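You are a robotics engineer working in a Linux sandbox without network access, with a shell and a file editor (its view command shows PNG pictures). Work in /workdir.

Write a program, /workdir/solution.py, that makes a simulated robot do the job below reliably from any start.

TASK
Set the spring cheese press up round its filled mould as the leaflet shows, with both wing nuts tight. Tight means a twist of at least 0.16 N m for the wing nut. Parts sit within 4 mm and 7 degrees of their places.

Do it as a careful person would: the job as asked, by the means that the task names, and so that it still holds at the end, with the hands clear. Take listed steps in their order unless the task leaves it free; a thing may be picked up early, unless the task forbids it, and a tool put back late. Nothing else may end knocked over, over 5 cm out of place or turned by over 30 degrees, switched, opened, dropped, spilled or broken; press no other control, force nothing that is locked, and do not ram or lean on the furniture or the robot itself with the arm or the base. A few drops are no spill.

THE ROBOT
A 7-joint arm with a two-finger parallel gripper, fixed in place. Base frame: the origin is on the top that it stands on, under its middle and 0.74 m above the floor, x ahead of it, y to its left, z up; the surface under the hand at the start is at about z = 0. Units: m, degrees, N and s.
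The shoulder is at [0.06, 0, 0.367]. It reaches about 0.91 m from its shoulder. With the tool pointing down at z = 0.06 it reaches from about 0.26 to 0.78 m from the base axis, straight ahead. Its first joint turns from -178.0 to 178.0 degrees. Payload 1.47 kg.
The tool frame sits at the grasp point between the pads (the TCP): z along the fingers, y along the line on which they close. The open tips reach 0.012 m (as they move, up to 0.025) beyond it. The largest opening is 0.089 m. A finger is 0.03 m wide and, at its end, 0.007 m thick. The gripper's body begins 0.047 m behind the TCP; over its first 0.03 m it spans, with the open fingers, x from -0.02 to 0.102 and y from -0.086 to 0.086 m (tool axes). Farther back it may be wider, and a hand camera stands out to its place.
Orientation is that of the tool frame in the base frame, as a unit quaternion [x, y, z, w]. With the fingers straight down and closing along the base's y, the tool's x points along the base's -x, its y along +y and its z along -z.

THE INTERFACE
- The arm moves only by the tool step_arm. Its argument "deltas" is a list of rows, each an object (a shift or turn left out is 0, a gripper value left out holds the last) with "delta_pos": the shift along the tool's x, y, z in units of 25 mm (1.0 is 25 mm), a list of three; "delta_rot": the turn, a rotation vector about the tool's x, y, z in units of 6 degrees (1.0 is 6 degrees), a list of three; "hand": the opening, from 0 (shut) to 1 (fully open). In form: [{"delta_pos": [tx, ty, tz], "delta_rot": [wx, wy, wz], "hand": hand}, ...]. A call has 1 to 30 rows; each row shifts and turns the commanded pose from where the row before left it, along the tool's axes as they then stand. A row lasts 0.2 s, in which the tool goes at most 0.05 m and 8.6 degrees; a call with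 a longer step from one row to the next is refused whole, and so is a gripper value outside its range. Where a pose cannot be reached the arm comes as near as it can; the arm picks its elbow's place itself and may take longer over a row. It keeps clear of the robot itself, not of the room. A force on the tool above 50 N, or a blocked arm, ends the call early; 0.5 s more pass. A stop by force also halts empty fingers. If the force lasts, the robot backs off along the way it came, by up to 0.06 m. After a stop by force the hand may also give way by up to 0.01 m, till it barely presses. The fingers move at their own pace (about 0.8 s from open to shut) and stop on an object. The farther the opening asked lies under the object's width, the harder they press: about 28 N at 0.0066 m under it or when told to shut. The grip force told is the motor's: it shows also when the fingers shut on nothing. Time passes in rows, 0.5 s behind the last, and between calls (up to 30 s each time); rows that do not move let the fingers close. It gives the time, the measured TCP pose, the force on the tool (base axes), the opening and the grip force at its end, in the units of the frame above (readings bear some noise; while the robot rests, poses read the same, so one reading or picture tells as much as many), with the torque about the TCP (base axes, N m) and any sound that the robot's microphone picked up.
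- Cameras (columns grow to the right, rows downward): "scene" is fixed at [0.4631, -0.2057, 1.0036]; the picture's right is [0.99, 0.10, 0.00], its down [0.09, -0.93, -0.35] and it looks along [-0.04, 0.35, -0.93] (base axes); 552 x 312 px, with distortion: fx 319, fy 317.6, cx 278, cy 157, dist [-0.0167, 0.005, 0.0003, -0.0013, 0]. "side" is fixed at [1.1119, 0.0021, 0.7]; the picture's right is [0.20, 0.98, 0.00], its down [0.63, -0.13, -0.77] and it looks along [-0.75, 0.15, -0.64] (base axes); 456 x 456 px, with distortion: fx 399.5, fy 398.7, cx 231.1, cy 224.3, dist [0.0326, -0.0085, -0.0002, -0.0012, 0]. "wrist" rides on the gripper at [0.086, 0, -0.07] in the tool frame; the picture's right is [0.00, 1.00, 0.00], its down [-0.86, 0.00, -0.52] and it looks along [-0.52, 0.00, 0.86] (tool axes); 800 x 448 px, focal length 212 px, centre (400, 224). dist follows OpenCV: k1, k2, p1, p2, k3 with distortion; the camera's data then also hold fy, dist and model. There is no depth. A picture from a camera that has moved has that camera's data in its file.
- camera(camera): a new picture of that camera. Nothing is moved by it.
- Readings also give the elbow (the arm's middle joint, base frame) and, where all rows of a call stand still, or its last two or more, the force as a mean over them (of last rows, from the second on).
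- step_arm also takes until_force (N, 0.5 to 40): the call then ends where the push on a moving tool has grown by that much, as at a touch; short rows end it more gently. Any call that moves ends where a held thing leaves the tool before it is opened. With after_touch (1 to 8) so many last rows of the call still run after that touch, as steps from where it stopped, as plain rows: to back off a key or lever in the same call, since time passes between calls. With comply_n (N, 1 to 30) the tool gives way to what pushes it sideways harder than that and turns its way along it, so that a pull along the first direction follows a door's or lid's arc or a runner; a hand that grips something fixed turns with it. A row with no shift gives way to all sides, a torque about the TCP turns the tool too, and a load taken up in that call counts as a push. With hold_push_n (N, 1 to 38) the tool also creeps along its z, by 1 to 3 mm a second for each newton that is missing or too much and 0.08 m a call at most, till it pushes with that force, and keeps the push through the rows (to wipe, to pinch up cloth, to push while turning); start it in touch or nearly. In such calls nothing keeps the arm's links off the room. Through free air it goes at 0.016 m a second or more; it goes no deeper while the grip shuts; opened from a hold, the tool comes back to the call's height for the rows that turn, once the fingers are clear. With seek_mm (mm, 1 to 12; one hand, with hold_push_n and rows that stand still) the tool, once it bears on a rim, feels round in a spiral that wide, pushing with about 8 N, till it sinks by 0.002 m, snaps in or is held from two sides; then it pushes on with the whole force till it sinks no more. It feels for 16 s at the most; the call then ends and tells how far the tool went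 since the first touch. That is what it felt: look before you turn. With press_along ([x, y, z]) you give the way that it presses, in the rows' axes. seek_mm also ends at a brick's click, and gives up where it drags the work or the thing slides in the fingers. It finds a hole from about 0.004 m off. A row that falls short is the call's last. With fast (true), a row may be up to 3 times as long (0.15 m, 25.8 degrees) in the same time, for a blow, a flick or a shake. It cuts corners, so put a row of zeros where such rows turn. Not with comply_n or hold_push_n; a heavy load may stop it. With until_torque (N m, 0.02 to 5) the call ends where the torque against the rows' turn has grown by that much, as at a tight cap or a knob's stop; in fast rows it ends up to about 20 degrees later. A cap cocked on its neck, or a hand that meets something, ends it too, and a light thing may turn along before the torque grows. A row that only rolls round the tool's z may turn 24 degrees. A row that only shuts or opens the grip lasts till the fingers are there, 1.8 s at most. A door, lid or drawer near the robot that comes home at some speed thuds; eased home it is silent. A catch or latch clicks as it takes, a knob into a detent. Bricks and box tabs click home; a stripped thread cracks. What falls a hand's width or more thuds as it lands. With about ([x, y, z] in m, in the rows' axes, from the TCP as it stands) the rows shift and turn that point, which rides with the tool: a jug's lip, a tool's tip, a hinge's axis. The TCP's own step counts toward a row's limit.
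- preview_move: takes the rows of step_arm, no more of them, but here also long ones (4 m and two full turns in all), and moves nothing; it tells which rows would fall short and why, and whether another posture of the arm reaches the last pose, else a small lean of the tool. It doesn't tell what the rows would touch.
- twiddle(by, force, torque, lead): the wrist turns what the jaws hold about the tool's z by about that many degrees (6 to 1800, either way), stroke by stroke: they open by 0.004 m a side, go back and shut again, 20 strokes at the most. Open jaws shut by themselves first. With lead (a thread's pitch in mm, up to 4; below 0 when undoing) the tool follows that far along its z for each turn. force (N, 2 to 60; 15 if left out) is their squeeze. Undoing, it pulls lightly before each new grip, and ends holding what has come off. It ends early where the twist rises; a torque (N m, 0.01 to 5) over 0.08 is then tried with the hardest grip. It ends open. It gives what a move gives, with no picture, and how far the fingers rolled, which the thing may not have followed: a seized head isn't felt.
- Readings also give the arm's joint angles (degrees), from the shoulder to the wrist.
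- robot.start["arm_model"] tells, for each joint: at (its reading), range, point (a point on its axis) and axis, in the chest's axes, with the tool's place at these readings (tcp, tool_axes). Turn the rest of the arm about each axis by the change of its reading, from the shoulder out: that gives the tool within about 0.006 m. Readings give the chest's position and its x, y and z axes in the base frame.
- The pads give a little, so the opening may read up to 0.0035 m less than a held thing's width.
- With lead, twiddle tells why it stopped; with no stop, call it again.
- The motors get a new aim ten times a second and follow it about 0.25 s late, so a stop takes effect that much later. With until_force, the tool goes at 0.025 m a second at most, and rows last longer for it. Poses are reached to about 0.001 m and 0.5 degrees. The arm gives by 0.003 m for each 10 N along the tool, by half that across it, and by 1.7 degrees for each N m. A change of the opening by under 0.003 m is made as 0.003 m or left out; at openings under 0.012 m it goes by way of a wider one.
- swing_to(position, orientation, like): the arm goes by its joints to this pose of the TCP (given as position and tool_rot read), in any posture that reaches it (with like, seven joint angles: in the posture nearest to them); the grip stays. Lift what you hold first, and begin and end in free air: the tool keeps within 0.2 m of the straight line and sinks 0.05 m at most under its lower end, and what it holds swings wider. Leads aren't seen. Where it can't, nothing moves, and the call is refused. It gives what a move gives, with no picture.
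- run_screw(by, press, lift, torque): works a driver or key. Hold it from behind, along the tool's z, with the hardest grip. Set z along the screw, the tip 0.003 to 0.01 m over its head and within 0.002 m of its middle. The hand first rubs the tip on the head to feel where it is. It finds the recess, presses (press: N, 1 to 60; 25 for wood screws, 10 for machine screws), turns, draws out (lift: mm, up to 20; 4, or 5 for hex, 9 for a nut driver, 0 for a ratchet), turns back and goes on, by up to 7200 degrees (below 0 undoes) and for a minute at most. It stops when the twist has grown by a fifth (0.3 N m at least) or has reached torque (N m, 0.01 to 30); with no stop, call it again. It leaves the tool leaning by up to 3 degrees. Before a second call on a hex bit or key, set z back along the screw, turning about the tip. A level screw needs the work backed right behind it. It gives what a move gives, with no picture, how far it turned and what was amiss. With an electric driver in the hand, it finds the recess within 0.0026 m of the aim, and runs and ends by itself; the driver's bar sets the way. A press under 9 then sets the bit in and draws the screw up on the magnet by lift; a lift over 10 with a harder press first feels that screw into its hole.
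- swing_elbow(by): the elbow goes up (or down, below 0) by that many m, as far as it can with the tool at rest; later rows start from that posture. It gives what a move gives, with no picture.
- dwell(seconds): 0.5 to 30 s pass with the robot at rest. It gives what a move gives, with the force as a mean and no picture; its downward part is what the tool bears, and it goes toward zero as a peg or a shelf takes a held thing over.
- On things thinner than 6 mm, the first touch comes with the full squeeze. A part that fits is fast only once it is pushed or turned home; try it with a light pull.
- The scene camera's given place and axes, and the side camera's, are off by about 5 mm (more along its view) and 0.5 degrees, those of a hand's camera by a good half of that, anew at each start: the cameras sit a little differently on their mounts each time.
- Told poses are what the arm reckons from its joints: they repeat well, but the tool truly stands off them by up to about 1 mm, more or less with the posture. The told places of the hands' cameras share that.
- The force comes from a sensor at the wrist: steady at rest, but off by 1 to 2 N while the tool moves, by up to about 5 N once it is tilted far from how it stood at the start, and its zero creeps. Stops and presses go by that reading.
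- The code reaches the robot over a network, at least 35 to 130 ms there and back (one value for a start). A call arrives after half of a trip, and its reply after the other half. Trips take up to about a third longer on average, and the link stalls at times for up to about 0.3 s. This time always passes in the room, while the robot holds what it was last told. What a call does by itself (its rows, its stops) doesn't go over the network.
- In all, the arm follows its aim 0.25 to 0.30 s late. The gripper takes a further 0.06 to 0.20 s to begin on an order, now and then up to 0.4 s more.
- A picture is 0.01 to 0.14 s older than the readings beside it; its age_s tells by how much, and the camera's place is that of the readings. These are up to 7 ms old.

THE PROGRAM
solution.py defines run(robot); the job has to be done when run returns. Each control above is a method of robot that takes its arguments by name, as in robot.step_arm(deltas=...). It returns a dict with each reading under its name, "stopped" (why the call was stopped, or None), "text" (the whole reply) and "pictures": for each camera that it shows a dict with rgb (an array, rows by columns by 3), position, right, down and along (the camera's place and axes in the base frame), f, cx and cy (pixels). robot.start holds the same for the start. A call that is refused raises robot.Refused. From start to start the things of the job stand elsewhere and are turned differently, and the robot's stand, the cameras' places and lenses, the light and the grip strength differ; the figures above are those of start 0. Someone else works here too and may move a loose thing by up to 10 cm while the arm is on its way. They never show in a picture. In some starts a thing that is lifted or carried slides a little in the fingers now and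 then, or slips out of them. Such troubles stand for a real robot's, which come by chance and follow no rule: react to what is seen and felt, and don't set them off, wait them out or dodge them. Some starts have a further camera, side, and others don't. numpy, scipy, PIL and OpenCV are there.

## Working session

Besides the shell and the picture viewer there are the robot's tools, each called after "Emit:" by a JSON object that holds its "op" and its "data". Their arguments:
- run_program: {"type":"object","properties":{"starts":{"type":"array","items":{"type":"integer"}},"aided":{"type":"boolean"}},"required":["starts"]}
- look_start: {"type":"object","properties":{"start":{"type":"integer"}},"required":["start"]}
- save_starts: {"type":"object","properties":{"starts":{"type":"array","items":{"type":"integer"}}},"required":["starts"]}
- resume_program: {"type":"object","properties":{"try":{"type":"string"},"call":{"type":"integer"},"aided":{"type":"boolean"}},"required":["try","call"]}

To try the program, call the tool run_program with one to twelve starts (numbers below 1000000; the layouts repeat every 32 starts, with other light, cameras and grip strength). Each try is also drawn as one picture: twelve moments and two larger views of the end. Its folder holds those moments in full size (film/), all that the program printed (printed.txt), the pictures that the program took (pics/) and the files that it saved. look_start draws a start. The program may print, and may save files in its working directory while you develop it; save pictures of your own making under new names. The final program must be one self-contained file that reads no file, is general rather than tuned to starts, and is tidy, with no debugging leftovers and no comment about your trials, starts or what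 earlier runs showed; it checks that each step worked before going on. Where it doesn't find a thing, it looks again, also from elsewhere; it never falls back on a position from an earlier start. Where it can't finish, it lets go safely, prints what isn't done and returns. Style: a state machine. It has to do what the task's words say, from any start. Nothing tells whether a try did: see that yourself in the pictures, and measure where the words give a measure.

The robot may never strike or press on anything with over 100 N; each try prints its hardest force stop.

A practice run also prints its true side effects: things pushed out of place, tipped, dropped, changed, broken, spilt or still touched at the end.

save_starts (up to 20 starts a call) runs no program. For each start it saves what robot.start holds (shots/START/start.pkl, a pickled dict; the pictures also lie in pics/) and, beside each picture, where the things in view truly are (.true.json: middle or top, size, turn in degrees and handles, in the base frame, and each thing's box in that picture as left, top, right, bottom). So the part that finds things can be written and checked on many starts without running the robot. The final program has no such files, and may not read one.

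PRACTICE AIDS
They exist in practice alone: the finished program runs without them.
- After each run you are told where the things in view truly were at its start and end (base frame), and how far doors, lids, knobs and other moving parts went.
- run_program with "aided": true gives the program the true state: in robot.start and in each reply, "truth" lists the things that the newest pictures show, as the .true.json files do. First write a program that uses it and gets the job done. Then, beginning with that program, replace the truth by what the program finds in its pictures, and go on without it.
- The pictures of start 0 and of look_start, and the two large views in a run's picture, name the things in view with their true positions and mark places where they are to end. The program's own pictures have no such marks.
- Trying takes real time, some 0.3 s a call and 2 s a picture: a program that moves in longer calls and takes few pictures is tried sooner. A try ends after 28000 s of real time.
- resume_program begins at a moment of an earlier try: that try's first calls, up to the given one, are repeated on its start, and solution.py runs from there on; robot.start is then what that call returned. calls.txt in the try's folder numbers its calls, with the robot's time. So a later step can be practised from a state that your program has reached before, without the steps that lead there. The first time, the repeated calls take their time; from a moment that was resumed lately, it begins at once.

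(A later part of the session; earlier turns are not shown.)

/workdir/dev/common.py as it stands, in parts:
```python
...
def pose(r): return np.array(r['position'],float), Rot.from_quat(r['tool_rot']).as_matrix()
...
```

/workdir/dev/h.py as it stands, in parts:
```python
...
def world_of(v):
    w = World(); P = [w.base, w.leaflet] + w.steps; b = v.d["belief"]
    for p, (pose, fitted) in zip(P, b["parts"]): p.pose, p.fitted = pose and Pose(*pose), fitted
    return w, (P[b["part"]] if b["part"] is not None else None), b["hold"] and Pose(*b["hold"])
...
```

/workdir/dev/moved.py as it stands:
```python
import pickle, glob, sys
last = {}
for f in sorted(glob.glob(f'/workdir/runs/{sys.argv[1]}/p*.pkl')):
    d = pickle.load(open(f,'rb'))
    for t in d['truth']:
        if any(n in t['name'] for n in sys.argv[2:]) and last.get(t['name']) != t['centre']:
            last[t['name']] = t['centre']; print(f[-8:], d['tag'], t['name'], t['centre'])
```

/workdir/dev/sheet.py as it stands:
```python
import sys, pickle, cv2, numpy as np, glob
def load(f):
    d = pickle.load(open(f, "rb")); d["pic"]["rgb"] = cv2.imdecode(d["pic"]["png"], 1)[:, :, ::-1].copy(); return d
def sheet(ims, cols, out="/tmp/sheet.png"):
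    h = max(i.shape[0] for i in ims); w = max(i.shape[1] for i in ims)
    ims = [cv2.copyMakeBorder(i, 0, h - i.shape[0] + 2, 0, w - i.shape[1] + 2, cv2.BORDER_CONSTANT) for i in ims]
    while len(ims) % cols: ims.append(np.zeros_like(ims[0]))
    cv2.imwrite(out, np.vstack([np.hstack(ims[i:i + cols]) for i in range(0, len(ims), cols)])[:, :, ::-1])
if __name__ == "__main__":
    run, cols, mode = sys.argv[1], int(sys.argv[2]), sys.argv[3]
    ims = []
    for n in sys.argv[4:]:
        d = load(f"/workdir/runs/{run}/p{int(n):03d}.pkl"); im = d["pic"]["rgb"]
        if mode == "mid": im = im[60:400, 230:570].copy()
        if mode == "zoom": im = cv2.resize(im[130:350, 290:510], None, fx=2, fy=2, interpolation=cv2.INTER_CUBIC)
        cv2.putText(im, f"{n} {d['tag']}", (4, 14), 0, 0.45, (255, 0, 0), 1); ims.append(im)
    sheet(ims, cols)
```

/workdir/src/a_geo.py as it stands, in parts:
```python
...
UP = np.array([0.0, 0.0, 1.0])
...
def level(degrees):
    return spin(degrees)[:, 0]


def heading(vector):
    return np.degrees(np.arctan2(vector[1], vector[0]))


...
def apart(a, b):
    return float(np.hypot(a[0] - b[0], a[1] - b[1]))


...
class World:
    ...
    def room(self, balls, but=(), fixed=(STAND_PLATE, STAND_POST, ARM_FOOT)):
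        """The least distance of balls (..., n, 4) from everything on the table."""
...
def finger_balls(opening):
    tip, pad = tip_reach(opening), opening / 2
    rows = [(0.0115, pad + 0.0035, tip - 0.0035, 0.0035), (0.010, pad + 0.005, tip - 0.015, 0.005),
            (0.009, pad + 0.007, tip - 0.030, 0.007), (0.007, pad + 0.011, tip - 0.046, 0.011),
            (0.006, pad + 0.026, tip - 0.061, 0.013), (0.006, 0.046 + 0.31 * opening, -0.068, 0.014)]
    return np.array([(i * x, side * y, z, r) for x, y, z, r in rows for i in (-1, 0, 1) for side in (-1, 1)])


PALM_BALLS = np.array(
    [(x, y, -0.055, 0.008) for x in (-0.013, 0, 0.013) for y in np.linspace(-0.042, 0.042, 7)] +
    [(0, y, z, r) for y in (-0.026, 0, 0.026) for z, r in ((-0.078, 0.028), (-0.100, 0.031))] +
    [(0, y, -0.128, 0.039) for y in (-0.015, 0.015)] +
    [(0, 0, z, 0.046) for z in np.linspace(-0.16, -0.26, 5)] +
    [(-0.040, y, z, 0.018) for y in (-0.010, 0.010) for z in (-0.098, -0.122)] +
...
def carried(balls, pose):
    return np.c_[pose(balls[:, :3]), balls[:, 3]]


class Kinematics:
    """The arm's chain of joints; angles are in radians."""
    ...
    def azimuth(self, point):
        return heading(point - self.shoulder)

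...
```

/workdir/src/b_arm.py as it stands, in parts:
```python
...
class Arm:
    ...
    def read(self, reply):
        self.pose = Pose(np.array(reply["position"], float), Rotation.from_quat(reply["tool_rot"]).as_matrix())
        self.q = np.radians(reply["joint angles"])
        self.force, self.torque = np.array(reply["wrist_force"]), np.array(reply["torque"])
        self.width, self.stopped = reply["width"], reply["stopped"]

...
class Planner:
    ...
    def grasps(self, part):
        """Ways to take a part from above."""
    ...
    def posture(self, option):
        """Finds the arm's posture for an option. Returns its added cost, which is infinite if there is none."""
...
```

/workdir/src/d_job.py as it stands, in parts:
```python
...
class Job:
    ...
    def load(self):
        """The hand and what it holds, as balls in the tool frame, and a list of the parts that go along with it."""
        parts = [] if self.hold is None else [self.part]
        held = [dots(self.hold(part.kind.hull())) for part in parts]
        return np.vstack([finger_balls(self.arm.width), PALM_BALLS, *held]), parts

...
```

```bash
cd /workdir/dev; cat > r428.py <<'EOF'
exec(open("/workdir/dev/h.py").read())
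st = pickle.load(open("/workdir/shots/12/start.pkl", "rb"))
n = len(glob.glob("/workdir/runs/066_start428/p*.pkl"))
class V: pass
v = V(); v.d = load(f"/workdir/runs/066_start428/p{n-5:03d}.pkl")
w, part, hold = world_of(v)
kin = Kinematics(st); pl = Planner(kin, w)
print("leaflet", w.leaflet.pose.p, w.leaflet.pose.yaw, "part", part.kind.name, part.pose.p, part.pose.lean, apart(part.pose.p, kin.shoulder), kin.azimuth(part.pose.p))
for o in pl.grasps(part):
    yaw = heading(np.cross(UP, o.pose.R[:, 1])); tilt = np.degrees(np.arcsin(np.clip(o.pose.R[:, 2] @ level(yaw), -1, 1)))
    reach = np.linalg.norm(o.pose(-0.247 * UP) - kin.shoulder)
    if reach < 0.76:
        f = w.room(carried(finger_balls(o.opening), o.pose), [part]); p = w.room(carried(PALM_BALLS, o.pose), []); p2 = w.room(carried(PALM_BALLS, o.pose), [part]); pb = carried(PALM_BALLS, o.pose)
        print(f"yaw {yaw:.0f} tilt {tilt:.0f} reach {reach:.3f} fingers {f*1e3:.1f} palm {p*1e3:.1f} palm(others) {p2*1e3:.1f} table {(pb[:,2]-pb[:,3]).min()*1e3:.0f} posture {pl.posture(o):.1f}")
EOF
python3 r428.py; cd ..; grep -n -B8 -A3 "SETBACK" runs/066_start404/log.txt | cut -c1-200 | grep -v "PIC\|CANDID"; grep -n -B5 -A1 "SETBACK" runs/066_start436/log.txt | cut -c1-200
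```

```text
leaflet [0.45 0.56 0.  ] -90.93660324219087 part mould [0.29 0.82 0.  ] 0.05479472149535462 0.8545800232145326 74.21957920782383
yaw -135 tilt -30 reach 0.753 fingers 45.6 palm 20.4 palm(others) 92.2 table 58 posture inf
yaw -120 tilt -30 reach 0.739 fingers 41.5 palm 20.4 palm(others) 83.3 table 58 posture inf
yaw -105 tilt -30 reach 0.735 fingers 37.9 palm 20.4 palm(others) 73.8 table 58 posture inf
yaw -90 tilt -30 reach 0.740 fingers 33.7 palm 20.4 palm(others) 63.7 table 58 posture inf
yaw -75 tilt -30 reach 0.755 fingers 30.2 palm 20.4 palm(others) 49.1 table 58 posture inf
yaw 45 tilt 30 reach 0.753 fingers 45.6 palm 20.4 palm(others) 92.2 table 93 posture inf
yaw 60 tilt 30 reach 0.739 fingers 41.5 palm 20.4 palm(others) 83.3 table 93 posture inf
yaw 75 tilt 30 reach 0.735 fingers 37.9 palm 20.4 palm(others) 73.8 table 93 posture inf
yaw 90 tilt 30 reach 0.740 fingers 33.7 palm 20.4 palm(others) 63.7 table 93 posture inf
yaw 105 tilt 30 reach 0.755 fingers 30.2 palm 20.4 palm(others) 56.0 table 93 posture inf
yaw 30 tilt 38 reach 0.760 fingers 54.0 palm 15.8 palm(others) 106.7 table 87 posture inf
yaw 45 tilt 38 reach 0.732 fingers 47.2 palm 15.8 palm(others) 95.7 table 87 posture inf
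yaw 60 tilt 38 reach 0.714 fingers 42.9 palm 15.8 palm(others) 83.9 table 87 posture inf
yaw 75 tilt 38 reach 0.709 fingers 38.0 palm 15.8 palm(others) 70.1 table 87 posture inf
yaw 90 tilt 38 reach 0.716 fingers 31.6 palm 15.8 palm(others) 60.9 table 87 posture inf
yaw 105 tilt 38 reach 0.735 fingers 25.6 palm 15.8 palm(others) 51.9 table 87 posture inf
yaw -150 tilt -40 reach 0.756 fingers 54.5 palm 14.8 palm(others) 107.7 table 39 posture inf
yaw -135 tilt -40 reach 0.727 fingers 47.7 palm 14.8 palm(others) 96.5 table 39 posture inf
yaw -120 tilt -40 reach 0.709 fingers 42.8 palm 14.8 palm(others) 76.4 table 39 posture inf
yaw -105 tilt -40 reach 0.703 fingers 38.2 palm 14.8 palm(others) 60.9 table 39 posture inf
yaw -90 tilt -40 reach 0.710 fingers 31.0 palm 14.8 palm(others) 60.1 table 39 posture inf
yaw -75 tilt -40 reach 0.730 fingers 24.6 palm 14.7 palm(others) 38.6 table 39 posture inf
yaw -60 tilt -40 reach 0.760 fingers 34.4 palm 14.7 palm(others) 15.2 table 39 posture inf
yaw 30 tilt 46 reach 0.748 fingers 56.2 palm 12.2 palm(others) 110.7 table 81 posture inf
yaw 45 tilt 46 reach 0.714 fingers 49.3 palm 12.2 palm(others) 96.7 table 81 posture inf
yaw 60 tilt 46 reach 0.693 fingers 42.6 palm 12.2 palm(others) 55.1 table 81 posture inf
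yaw 75 tilt 46 reach 0.686 fingers 38.5 palm 12.2 palm(others) 33.2 table 81 posture inf
yaw 90 tilt 46 reach 0.695 fingers 28.9 palm 12.2 palm(others) 47.3 table 81 posture inf
yaw 105 tilt 46 reach 0.717 fingers 21.6 palm 12.2 palm(others) 47.3 table 81 posture inf
yaw 120 tilt 46 reach 0.752 fingers 29.5 palm 12.2 palm(others) 37.4 table 81 posture inf
yaw -150 tilt -50 reach 0.743 fingers 57.5 palm 11.1 palm(others) 112.5 table 20 posture inf
yaw -135 tilt -50 reach 0.707 fingers 49.8 palm 11.1 palm(others) 91.0 table 20 posture inf
yaw -120 tilt -50 reach 0.684 fingers 42.4 palm 11.1 palm(others) 42.8 table 20 posture inf
yaw -105 tilt -50 reach 0.677 fingers 38.7 palm 11.1 palm(others) 14.9 table 20 posture inf
yaw -90 tilt -50 reach 0.686 fingers 27.4 palm 11.1 palm(others) 33.3 table 20 posture inf
yaw -75 tilt -50 reach 0.711 fingers 19.0 palm 11.1 palm(others) 28.4 table 20 posture inf
yaw -60 tilt -50 reach 0.747 fingers 26.4 palm 5.0 palm(others) 5.0 table 20 posture inf
yaw 30 tilt 55 reach 0.739 fingers 58.7 palm 10.8 palm(others) 113.9 table 66 posture inf
yaw 45 tilt 55 reach 0.700 fingers 49.6 palm 10.8 palm(others) 86.8 table 66 posture inf
yaw 60 tilt 55 reach 0.675 fingers 42.3 palm 10.8 palm(others) 31.2 table 66 posture inf
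yaw 75 tilt 55 reach 0.667 fingers 38.0 palm -6.9 palm(others) -6.9 table 66 posture inf
yaw 90 tilt 55 reach 0.677 fingers 25.3 palm 10.8 palm(others) 19.2 table 66 posture inf
yaw 105 tilt 55 reach 0.704 fingers 15.3 palm 10.8 palm(others) 41.7 table 66 posture inf
yaw 120 tilt 55 reach 0.744 fingers 22.7 palm 10.8 palm(others) 23.8 table 66 posture inf
60-    collar err [ 1.5 -0.3 -0.6] yaw 0.0 lean 0/0
61-    collar err [ 1.3 -0.1 -0.6] yaw 0.0 lean 0/0
62-    wing nut err [ 0.9 -0.4  0. ] yaw -3.2 lean 90/90
63-    wing nut err [ 1.  -0.9  0.1] yaw -1.8 lean 90/90
64-STATE choose None
65-STATE plan drip dish
66-STATE approach drip dish
67-  65.0 set_jaws p [ 0.3316 -0.2369  0.3098] e [ 0.  -0.4 -0.2] [0.2 0.1 0.3] F [-0.2 -0.3  0. ] T [ 0.04 -0.03 -0.01] w 0.024 [-41 -20   0 140   0  60  60]   
68:SETBACK there is no clear way for the arm
69-STATE recover drip dish
70-  66.8 rest p [ 0.3316 -0.2369  0.3098] e [ 0.  -0.4 -0.2] [0.2 0.1 0.3] F [-0.2 -0.2 -0.1] T [ 0.04 -0.03 -0.01] w 0.024 [-41 -20   0 140   0  60  60]   
71-  67.6 follow p [ 0.3316 -0.2369  0.3098] e [0. 0. 0.] [0. 0. 0.] F [-0.3 -0.2 -0.1] T [ 0.04 -0.04 -0.01] w 0.024 [-41 -20   0 140   0  60  60]   
--
232-STATE note_fit follower
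233-STATE choose follower
234-STATE plan cross bar
235-STATE approach cross bar
236-  233.1 set_jaws p [ 0.4287 -0.0391  0.1845] e [ 0.3 -0.3  0.5] [ 0.2  0.1 -0. ] F [-0.3 -0.1  0. ] T [ 0.02 -0.03  0.  ] w 0.0464 [ -9  -4   2 148   2  36  -8]   
237-  235.1 swing p [ 0.4782 -0.0445  0.3606] e [0.5 0.  0.6] [ 0.  -0.1 -0. ] F [ 0.  -0.1  0.2] T [ 0.01 -0.01 -0.02] w 0.0464 [ -8 -11   2 123   0  68  -6]   
238-  236.8 swing p [ 0.4226 -0.2119  0.3601] e [-0.5 -0.6  0.1] [ 0.2 -0.1 -0.2] F [-0.3 -0.1  0. ] T [ 0.01 -0.04 -0.01] w 0.0464 [-26 -11  -4 123   0  68 -55]   
239-  243.2 swing p [ 0.2644 -0.121   0.1188] e [0.  0.1 0. ] [ 0.1 -0.1  0.2] F [-0.3 -0.1 -0.4] T [ 0.02 -0.02 -0.03] w 0.0464 [-146   40   98  167  -63   47  -13]   
240:SETBACK the arm finds no way there
241-STATE recover cross bar
242-  244.3 rest p [ 0.2643 -0.1212  0.1187] e [-0.1 -0.1 -0.1] [0.1 0.  0.2] F [-0.4 -0.1 -0.5] T [ 0.03 -0.03 -0.03] w 0.0464 [-145   40   98  167  -63   47  -13]   
243-  246.9 follow p [ 0.2653 -0.1207  0.2639] e [1.  0.5 0.9] [-0.1 -0.1  0. ] F [-0.4 -0.3  0.3] T [ 0.03 -0.05 -0.01] w 0.0464 [-156   61  132  159  -40   80  -19]   
--
327-  348.7 follow p [0.5542 0.0587 0.0643] e [ 0.3 -0.5 -0.4] [ 0.1  0.1 -0.1] F [-0.4  0.  -0.2] T [ 0.01 -0.04 -0.01] w 0.0316 [  8  33  -1 121   1  26 126]   [('until_force', 8)]
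329-  FIT spring q 0.41 err [ 0.6 -0.9 -0. ] yaw 0.0 lean 0/0
330-  352.0 follow p [0.5534 0.058  0.0302] e [-0.2 -0.1 -0.5] [ 0.1  0.1 -0.1] F [-0.3 -0.3  0.1] T [ 0.03 -0.04 -0.01] w 0.0316 [  8  38  -1 120   2  22 125]   [('until_force', 8)]
331-STATE pick spring
332-  353.4 set_jaws p [0.5533 0.0579 0.0305] e [-0.3 -0.2 -0.2] [ 0.1  0.1 -0.1] F [-0.2 -0.4  0.2] T [ 0.06 -0.02 -0.01] w 0.0144 [  8  38  -1 120   2  22 125]   
333-  354.4 follow p [0.5536 0.0577 0.0553] e [ 0.  -0.4 -0.4] [ 0.1  0.1 -0.1] F [-0.3 -0.2  0.1] T [ 0.02 -0.01 -0.01] w 0.0144 [  7  34   0 121   0  25 126]   
334-STATE carry spring
335:SETBACK there is no room to fit the spring
336-STATE recover spring
337-  355.4 rest p [0.5538 0.0577 0.0552] e [ 0.2 -0.4 -0.5] [ 0.1  0.1 -0.1] F [-0.4  0.   0. ] T [ 0.02 -0.04 -0.01] w 0.0144 [  7  34   0 121   0  25 126]   
338-  358.8 follow p [0.5533 0.0575 0.2633] e [-0.5 -0.2  0.3] [0. 0. 0.] F [-0.2  0.1  0.1] T [-0.01 -0.02 -0.01] w 0.0144 [  8   9  -1 117   0  54 126]   
339-  359.6 follow p [0.5535 0.0576 0.2631] e [-0.3 -0.1  0.1] [0. 0. 0.] F [-0.2  0.   0.1] T [ 0.   -0.02 -0.01] w 0.0144 [  8   9  -1 117   0  54 126]   [('until_force', 8)]
340-STATE carry spring
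341:SETBACK there is no room to fit the spring
342-STATE recover spring
343-  360.7 rest p [0.5535 0.0576 0.2632] e [-0.3 -0.1  0.2] [0. 0. 0.] F [-0.1  0.1  0.1] T [-0.01  0.   -0.01] w 0.0144 [  8   9  -1 117   0  54 126]   
344-  361.5 follow p [0.5535 0.0576 0.2631] e [ 0.   0.  -0.1] [0. 0. 0.] F [-0.1  0.   0.1] T [-0.01  0.   -0.01] w 0.0144 [  8   9  -1 117   0  54 126]   
190-STATE approach cross bar
191-  185.4 set_jaws p [ 0.4267 -0.0393  0.1861] e [-0.7 -1.  -0.2] [-0.2  0.1  0. ] F [-0.1 -0.2 -0.2] T [ 0.02 -0.02  0.01] w 0.0464 [ -6  -4   1 147  -2  38  -5]   
192-  187.4 swing p [ 0.4785 -0.0444  0.3599] e [ 0.8  0.3 -0.1] [ 0.1  0.  -0. ] F [-0.1 -0.1 -0.5] T [ 0.01 -0.01  0.01] w 0.0464 [ -6 -10   0 123   0  68  -7]   
193-  189.1 swing p [ 0.4232 -0.2121  0.3602] e [ 0.5 -0.1  0.2] [-0.   0.2  0.1] F [ 0.1  0.1 -0.1] T [-0.03  0.02  0.01] w 0.0464 [-30 -10   0 123   0  68 -55]   
194-  195.3 swing p [ 0.2636 -0.1212  0.1194] e [ 0.6 -0.2 -0.1] [ 0.1 -0.   0.1] F [ 0.2 -0.1 -0.2] T [0.   0.01 0.  ] w 0.0464 [-146   41   99  167  -64   48  -13]   
195:SETBACK the arm finds no way there
196-STATE recover cross bar
--
232-STATE approach cross bar
233-  247.5 set_jaws p [0.3314 0.2363 0.3097] e [-0.5  0.3 -0.3] [-0.1  0.1 -0.1] F [-0.3 -0.3  0. ] T [ 0.05 -0.05  0.01] w 0.0484 [ 40 -20   1 140   0  60 -85]   
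234-  249.3 swing p [0.377  0.276  0.3599] e [ 0.2  0.2 -0.1] [-0.1  0.1 -0. ] F [-0.1 -0.3 -0.1] T [ 0.05 -0.02  0.  ] w 0.0484 [ 40 -10   1 123   0  68 -85]   
235-  253.8 swing p [ 0.4237 -0.2109  0.3608] e [1.  1.1 0.8] [-0.1 -0.2  0.2] F [-0.3 -0.1  0. ] T [ 0.01 -0.06  0.01] w 0.0484 [-29 -11  -1 123   0  68 -55]   
236-  260.7 swing p [ 0.2641 -0.121   0.1191] e [ 0.8  0.1 -0.2] [-0.  -0.1  0. ] F [-0.7  0.   0.2] T [-0.02 -0.11  0.  ] w 0.0484 [-146   40   99  167  -63   47  -13]   
237:SETBACK the arm finds no way there
238-STATE recover cross bar
```

```bash
cd /workdir; python3 dev/moved.py 066_start405 "press base" | head -30
```

```text
p001.pkl look_round None press base [0.254, -0.302, 0.096]
p058.pkl check_fit wing nut press base [0.253, -0.301, 0.096]
p075.pkl check_fit wing nut press base [0.253, -0.302, 0.096]
p077.pkl run_down wing nut press base [0.253, -0.301, 0.096]
p080.pkl run_down wing nut press base [0.251, -0.299, 0.096]
p082.pkl run_down wing nut press base [0.252, -0.297, 0.096]
```

```bash
cd /workdir && cp dev/final_v3.py solution.py && wc -l solution.py && ls dev src && cat build.sh && cat dev/r428.py
```

```text
1837 solution.py
dev:
b1.py
b10.py
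b11.py
b12.py
b13.py
b14.py
b15.py
b16.py
b17.py
b18.py
b19.py
b2.py
b20.py
b21.py
b22.py
b23.py
b24.py
b25.py
b26.py
b27.py
b28.py
b3.py
b4.py
b5.py
b6.py
b7.py
b8.py
b9.py
cal_030_start140.pkl
cal_030_start141.pkl
cal_030_start142.pkl
cal_030_start143.pkl
cal_030_start144.pkl
cal_030_start145.pkl
cal_030_start146.pkl
cal_030_start148.pkl
cal_030_start149.pkl
cal_030_start150.pkl
cal_030_start169.pkl
cal_030_start211.pkl
cal_032_start141.pkl
cal_032_start144.pkl
cal_032_start147.pkl
cal_032_start150.pkl
cal_032_start151.pkl
cal_032_start152.pkl
cal_032_start153.pkl
cal_032_start154.pkl
cal_032_start155.pkl
cal_032_start156.pkl
cal_032_start157.pkl
cal_032_start158.pkl
cal_038_start288.pkl
cal_038_start289.pkl
cal_038_start290.pkl
cal_038_start291.pkl
cal_038_start292.pkl
cal_038_start293.pkl
cal_038_start294.pkl
cal_038_start295.pkl
cal_038_start296.pkl
cal_038_start297.pkl
cal_038_start298.pkl
cal_038_start299.pkl
cal_039_start300.pkl
cal_039_start301.pkl
cal_039_start302.pkl
cal_039_start303.pkl
cal_039_start304.pkl
cal_039_start305.pkl
cal_039_start306.pkl
cal_039_start307.pkl
cal_039_start309.pkl
cal_039_start310.pkl
cal_039_start315.pkl
cal_039_start317.pkl
coil2.py
common.py
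core.py
crop.py
ed.py
ends.py
final_v1.py
final_v2.py
final_v3.py
h.py
heights.py
kin.py
layouts.py
mc.py
mc2.py
mc3.py
mc4.py
mount_016_start1.npy
mount_016_start10.npy
mount_016_start6.npy
mount_018_start12.npy
mount_018_start2.npy
mount_018_start21.npy
mount_018_start3.npy
mount_018_start5.npy
mount_018_start7.npy
mount_018_start8.npy
mount_018_start9.npy
mounts.pkl
moved.py
moves.py
nuts.py
par.sh
par2.sh
r381.py
r381b.py
r428.py
rep.py
s0.png
s1.png
sheet.py
show.py
slips.py
summ.py
survclear.py
survclear2.py
t1.py
t10.py
t11.py
t12.py
t13.py
t14.py
t15.py
t2.py
t3.py
t4.py
t5.py
t6.py
t7.py
t8.py
t9.py
track.py
truth.py
v.png
v2.png
v3.png
vis.py
x_fitted.py
x_test1.py
x_test2.py

src:
a_geo.py
b_arm.py
c1_shapes.py
c2_view.py
c3_eyes.py
d_job.py
x_debug.py
#!/bin/bash
cd /workdir
ALL="src/a_geo.py src/b_arm.py src/c1_shapes.py src/c2_view.py src/c3_eyes.py src/d_job.py"
case $1 in
 debug) cat $ALL src/x_debug.py > solution.py;;
 final) cat $ALL | grep -v '^ *trace(' > solution.py;;
esac
python3 -m py_compile solution.py
exec(open("/workdir/dev/h.py").read())
st = pickle.load(open("/workdir/shots/12/start.pkl", "rb"))
n = len(glob.glob("/workdir/runs/066_start428/p*.pkl"))
class V: pass
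v = V(); v.d = load(f"/workdir/runs/066_start428/p{n-5:03d}.pkl")
w, part, hold = world_of(v)
kin = Kinematics(st); pl = Planner(kin, w)
print("leaflet", w.leaflet.pose.p, w.leaflet.pose.yaw, "part", part.kind.name, part.pose.p, part.pose.lean, apart(part.pose.p, kin.shoulder), kin.azimuth(part.pose.p))
for o in pl.grasps(part):
    yaw = heading(np.cross(UP, o.pose.R[:, 1])); tilt = np.degrees(np.arcsin(np.clip(o.pose.R[:, 2] @ level(yaw), -1, 1)))
    reach = np.linalg.norm(o.pose(-0.247 * UP) - kin.shoulder)
    if reach < 0.76:
        f = w.room(carried(finger_balls(o.opening), o.pose), [part]); p = w.room(carried(PALM_BALLS, o.pose), []); p2 = w.room(carried(PALM_BALLS, o.pose), [part]); pb = carried(PALM_BALLS, o.pose)
        print(f"yaw {yaw:.0f} tilt {tilt:.0f} reach {reach:.3f} fingers {f*1e3:.1f} palm {p*1e3:.1f} palm(others) {p2*1e3:.1f} table {(pb[:,2]-pb[:,3]).min()*1e3:.0f} posture {pl.posture(o):.1f}")
```

```bash
cd /workdir && cat src/b_arm.py
```

```text
# ---------------------------------------------------------------- moving

class Arm:
    """The robot's controls, in terms of poses in the base frame."""

    def __init__(self, robot):
        self.robot, self.kin = robot, Kinematics(robot.start)
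        self.read(robot.start)
        self.aim = self.pose

    def read(self, reply):
        self.pose = Pose(np.array(reply["position"], float), Rotation.from_quat(reply["tool_rot"]).as_matrix())
        self.q = np.radians(reply["joint angles"])
        self.force, self.torque = np.array(reply["wrist_force"]), np.array(reply["torque"])
        self.width, self.stopped = reply["width"], reply["stopped"]

    def follow(self, poses, **options):
        """Goes through the poses, one a row. Returns whether it got to the last one."""
        for first in range(0, len(poses), 30):
            rows = []
            for pose in poses[first:first + 30]:
                step, self.aim = self.aim.inverse() @ pose, pose
                rows.append({"delta_pos": (step.p / 0.025).tolist(),
                             "delta_rot": (np.degrees(rotvec(step.R)) / 6).tolist()})
            self.read(self.robot.step_arm(deltas=rows, **options))
            if self.stopped or "hold_push_n" in options:
                self.aim = self.pose
            if self.stopped:
                return False
        return np.linalg.norm(self.pose.p - self.aim.p) < 4 * MM

    def move(self, goal, pace=0.03, **options):
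        """Goes straight to a pose, by pace metres a row at the most."""
        start, turn = self.aim, rotvec(goal.R @ self.aim.R.T)
        count = int(max(np.linalg.norm(goal.p - start.p) / pace, np.degrees(np.linalg.norm(turn)) / 6)) + 1
        parts = np.arange(1, count + 1) / count
        return self.follow([Pose(start.p + (goal.p - start.p) * t, rot(turn * t) @ start.R) for t in parts], **options)

    def shift(self, shift, pace=0.03, **options):
        return self.move(self.aim.shifted(shift), pace, **options)

    def twist(self, degrees, about, pace=22, **options):
        """Turns clockwise round the upright line through a point."""
        count = int(abs(degrees) / pace) + 1
        parts = np.arange(1, count + 1) / count
        return self.follow([self.aim.turned(spin(-degrees * t), about) for t in parts], **options)

    def swing(self, q, goal=None):
        """Goes by the joints to a posture, in legs short enough to stay on the direct way."""
        start, lengths = self.q, [45, 28, 18, 10, 60]    # of a leg; if one is refused, the next is tried
        while lengths:
            legs = int(np.abs(q - start)[:6].max() / np.radians(lengths[0])) + 1
            posture = start + (q - start) / legs
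            pose = goal if goal is not None and legs == 1 else self.kin.forward(posture)
            try:
                self.read(self.robot.swing_to(position=pose.p.tolist(), like=np.degrees(posture).tolist(),
                                              orientation=Rotation.from_matrix(pose.R).as_quat().tolist()))
            except self.robot.Refused:
                lengths.pop(0)
                continue
            start, self.aim = posture, self.pose if self.stopped else pose
            if self.stopped:
                raise Setback(self.stopped)
            if legs == 1:
                return
        raise Setback("the arm finds no way there")

    def set_jaws(self, opening):
        self.read(self.robot.step_arm(deltas=[{"hand": float(np.clip(opening / FULL_OPENING, 0, 1))}]))

    def rest(self):
        self.read(self.robot.dwell(seconds=0.5))

    def picture(self):
        return self.robot.camera(camera="wrist")["pictures"]["wrist"]


# ---------------------------------------------------------------- planning

DRAG = 0.04               # by which a follower that is out of reach is drawn nearer


@dataclass
class Option:
    """A pose that the hand might take, and the way to it."""
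    pose: Pose
    opening: float
    cost: float = 0.0
    width: float = 0.0       # of the part between the jaws
    give: float = 0.0        # by which they may shut further on it
    rise: float = 0.10       # the hand comes down to the pose from this far above it
    above: np.ndarray = None  # the joints up there

    def grips(self, width):
        """Whether jaws that have shut to this width are on the part."""
        return self.width - self.give - 4 * MM < width < self.width + 4 * MM


def pinch(yaw, tilt, point, width, most_rise, inset=PAD_HALF):
    """The tool pose for a grip over a point, with the lowest corner of the finger tips at the point's height.

    Tilted tips slope up from that corner. They pass over the point inset along, but no more than most_rise higher."""
    slope = np.sin(np.radians(abs(tilt)))
    inset = min(inset, most_rise / max(slope, 1e-6))
    R = down(yaw, tilt)
    tips = point + UP * inset * slope + R[:, 0] * np.sign(tilt) * (PAD_HALF - inset)
    return Pose(tips - R[:, 2] * tip_reach(width), R)


class Planner:
    TILTS = (0, -10, 10, -20, 20, -30, 30, 38, -40, 46, -50, 55)
    LEAST_ROOM, GOOD_ROOM = 3 * MM, 20 * MM

    def __init__(self, kin, world):
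        self.kin, self.world = kin, world
        self.random = np.random.default_rng(0)
        self.variety = 0         # by which costs are blurred, and narrower ways allowed

    def grasps(self, part):
        """Ways to take a part from above."""
        kind, pose, options = part.kind, part.at_rest(), []

        def add(yaw, tilt, point, width, opening, most_rise, cost=0.0, give=0.0, inset=PAD_HALF):
            tool, cost = pinch(yaw, tilt, point, width, most_rise, inset), cost + abs(tilt) / 10
            options.append(Option(tool, opening, cost, width, give))
            if opening > width + 0.012:
                options.append(Option(tool, width + 0.009, cost + 2, width, give))

        alongs = (0, -30, 30, -55, 55, -70, 70, -85, 85) if kind is BAR else (0,)
        places = [(along * MM * level(pose.yaw), abs(along) / 15) for along in alongs]
        for tilt in self.TILTS:
            if not part.upright:
                axis = heading(pose.R[:, 2])
                for yaw in (axis, axis + 180):
                    if kind is not BAR:
                        add(yaw, tilt, pose(UP * 0.016) * FLAT, kind.length, kind.length + 0.016, 2 * MM)
                    between_wings = NUT.height - SHOULDER if kind is NUT else 0
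                    for aside, cost in places:
                        add(yaw + 90, tilt, part.middle * FLAT + aside, kind.height, kind.height + 0.018, 6 * MM,
                            cost + 1 + abs(tilt) / 10, between_wings)
                continue
            for yaw in range(0, 360, 15) if kind.is_round else (pose.yaw, pose.yaw + 180):
                if kind is DISH:
                    places = [(side * (DISH.width / 2 - 1.5 * MM) * level(yaw + 90), 0) for side in (-1, 1)]
                for aside, cost in places:
                    add(yaw, tilt, pose.p + UP * kind.tips_at + aside, kind.held_width, kind.opening,
                        min(5 * MM, kind.height / 4), cost)
                if kind in (SPRING, COLLAR) and tilt:    # the pads' very edge takes it from beside something
                    add(yaw, tilt, pose.p + UP * kind.tips_at, kind.held_width, kind.opening,
                        (kind.height - kind.tips_at) / 2, 3, inset=0.024)
        return self.brought_to(part, options)

    def rough_grasps(self, part):
        """Ways to take a nut or a lying spring from any side, just to move it; the jaws turn it as they shut."""
        if not part.rod or part.upright and part.kind.is_round:
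            return []
        span = max(part.kind.length, part.kind.height)
        options = [Option(pinch(yaw, tilt, part.middle * FLAT + UP * 2 * MM * part.upright, span, 2 * MM),
                          span + 0.016, 12 + abs(tilt) / 10, span, span - 0.012)
                   for yaw in range(0, 360, 15) for tilt in self.TILTS]
        return self.brought_to(part, options)

    def righting_grasps(self, part):
        """Ways to take a lying part so that a tilt of the hand stands it up; the fingers leave its underside free."""
        kind, pose = part.kind, part.at_rest()
        if kind is BAR:
            edge = pose(UP * kind.height / 2) + UP * 5 * MM
            options = [Option(pinch(pose.yaw + turn, 0, edge, kind.height, 0), kind.height + 0.018, width=kind.height)
                       for turn in (0, 180)]
            return self.brought_to(part, options)
        options = []
        for tilt in (0,) if kind is NUT else (-20, -25):
            R = down(heading(pose.R[:, 2]), tilt)
            tips = pose(UP * 0.022) * FLAT + UP * PAD_HALF * np.sin(np.radians(-tilt))
            tool = Pose(tips - R[:, 2] * tip_reach(kind.length), R)
            options.append(Option(tool, kind.length + 0.012, width=kind.length))
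        return self.brought_to(part, options)

    def brought_to(self, part, options):
        """Takes grasps that suit a part at rest to where it really is, and draws the fingers back off the table."""
        motion = part.off_rest()
        for option in options:
            tool = motion @ option.pose
            fingers = carried(finger_balls(option.opening), tool)
            back = max(0, (fingers[:, 3] - fingers[:, 2]).max()) / motion.R[2, 2]
            option.pose, option.cost = tool.shifted(motion.R[:, 2] * back), option.cost + back / MM
        return options

    def way_out(self, balls, but):
        """The shortest level shift that gives balls some room."""
        shifts = [level(way) * length for length in np.arange(0, 0.13, 0.01) for way in range(0, 360, 15)]
        room = self.world.room(np.array([carried(balls, Pose(shift)) for shift in shifts]), but)
        return shifts[np.minimum(room, 0.015).argmax()]

    def best_drag(self, follower):
        """How to set the finger tips on the near side of the follower's disc, with room to draw it back."""
        yaws, opening = self.kin.azimuth(follower.pose.p) + np.arange(-36, 37, 6), 0.03
        over_disc = follower.pose(UP * (SHOULDER + 5 * MM))
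        options = [Option(pinch(yaw, tilt, over_disc - level(yaw) * 0.031, opening, 0), opening, tilt / 10)
                   for yaw in yaws for tilt in range(44, 63, 3)]

        def can_draw(option):
            disc = option.pose.inverse()(follower.pose(FOLLOWER.hull() * FLAT + UP * SHOULDER))
            balls = np.vstack([finger_balls(opening), PALM_BALLS, dots(disc)])
            ends = [self.kin.glide(option.above, -UP * option.rise)[0]]
            if ends[0] is not None:
                ends.append(self.kin.glide(ends[0], -level(option.pose.yaw) * DRAG)[0])
            return ends[-1] is not None and self.room_along(ends, balls, [follower]) > 5 * MM

        return self.best(options, suits=can_draw)

    def placings(self, part, hold, seat, yaws):
        """Ways to bring a held part to a seat; hold is its pose in the tool frame."""
        kind = part.kind
        rise = max(kind.mouth, ROD_TOP if kind in (DISH, MOULD) else 0) + 0.03 - kind.seat
        opening = min(kind.held_width + 0.012, FULL_OPENING)
        return [Option((seat @ hold.inverse()).turned(spin(yaw), seat.p), opening, rise=rise) for yaw in yaws]

    def rank(self, options, part=None, but=()):
        """Drops options that bring the hand too near to something, and sorts the rest by cost."""
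        fingers = np.array([carried(finger_balls(option.opening), option.pose) for option in options])
        palms = np.array([carried(PALM_BALLS, option.pose) for option in options])
        over_table = (palms[..., 2] - palms[..., 3]).min(-1)
        room = np.minimum(self.world.room(fingers, [part, *but]),
                          np.minimum(self.world.room(palms, but) - 3 * MM, over_table))
        for option, gap in zip(options, room):
            option.cost += max(0, self.GOOD_ROOM - gap) / (4 * MM) + self.variety * self.random.random()
        return sorted((option for option, gap in zip(options, room) if gap > self.LEAST_ROOM),
                      key=lambda option: option.cost)

    def posture(self, option):
        """Finds the arm's posture for an option. Returns its added cost, which is infinite if there is none."""
        least = np.inf
        for elbow in (0, 60, -60) if np.linalg.norm(option.pose(-0.247 * UP) - self.kin.shoulder) < 0.725 else ():
            q = self.kin.solve(option.pose, elbow) if least > 2.5 else None
            if q is None:
                continue
            above, freedom = self.kin.glide(q, UP * option.rise)
            if freedom < (0.06 if q[3] > np.pi / 2 else 0.025):
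                continue
            links = np.array([self.kin.link_balls(q), self.kin.link_balls(above)])
            room = min(self.world.room(links, fixed=LINK_OBSTACLES).min(), (links[..., 2] - links[..., 3]).min())
            berth = (gaps([STAND_POST], links[:, -1, :3]) - links[:, -1, 3]).min()
            roll = max(abs(q[6]), abs(above[6])) / np.radians(160)
            cost = abs(elbow) / 40 + 0.1 / freedom + 2 * roll ** 4 + max(0, 4 - berth / 0.01)
            if room > 0.012 and berth > 0 and cost < least:
                option.above, least = above, cost
        return least

    def best(self, options, part=None, but=(), suits=lambda option: True):
        chosen, least = None, np.inf
        for option in self.rank(options, part, but) if options else ():
            if option.cost + 1 > least:
                break
            extra = self.posture(option)
            if option.cost + extra < least and suits(option):
                chosen, least = option, option.cost + extra
        return chosen

    def room_along(self, postures, balls, but):
        """The least room that the hand (balls, in the tool frame) and the arm have on a way through joint space."""
        hands, links = [], []
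        for a, b in zip(postures, postures[1:]):
            for t in np.linspace(0, 1, 2 + int(np.abs(b - a).max() / np.radians(2))):
                hands.append(carried(balls, self.kin.forward(a + (b - a) * t)))
                links.append(self.kin.link_balls(a + (b - a) * t))
        hands, links = np.array(hands), np.array(links)
        over_table = min((group[..., 2] - group[..., 3]).min() for group in (hands, links))
        return min(self.world.room(hands, but).min(), self.world.room(links, but, LINK_OBSTACLES).min(), over_table)

    def aloft(self, q):
        """A posture high over the table, on the same side of the robot as q and with the hand headed alike."""
        kin, pose = self.kin, self.kin.forward(q)
        place = kin.around(min(kin.azimuth(pose.p), LAST_AZIMUTH), 0.42, 0.36)
        return [kin.solve(Pose(place, down(heading(np.cross(UP, pose.R[:, 1])))))]

    def outward(self, q):
        """A posture farther out than q, if that has the hand close to the robot."""
        kin, place = self.kin, self.kin.forward(q).p
        shift = level(min(kin.azimuth(place), LAST_AZIMUTH)) * 0.14
        return [kin.glide(q, shift)[0]] if apart(place, kin.shoulder) < 0.28 else []

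    def route(self, q, goal, balls, but):
        """The lowest clear way from one posture to another: the rise at its start and end, and the postures between."""
        kin, routes = self.kin, []
        heights = (0, 0.14, 0.20, 0.26, 0.30, 0.34)
        for height, detour in [*itertools.product(heights, (None, self.outward)), *((z, self.aloft) for z in heights)]:
            rises = [max(0, height - kin.forward(end).p[2]) for end in (q, goal)]
            (first, _), (last, _) = kin.glide(q, UP * rises[0]), kin.glide(goal, UP * rises[1])
            if first is None or last is None:
                continue
            middle = detour(first) + detour(last) if detour else []
            if (middle or not detour) and all(posture is not None for posture in middle):
                room = self.room_along([first, *middle, last], balls, but)
                routes.append((room, rises, middle + [last]))
                if room > 0.025:
                    return routes[-1][1:]
        if routes and max(route[0] for route in routes) > max(1, 8 - 3 * self.variety) * MM:
            return max(routes, key=lambda route: route[0])[1:]
        raise Setback("there is no clear way for the arm")
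```

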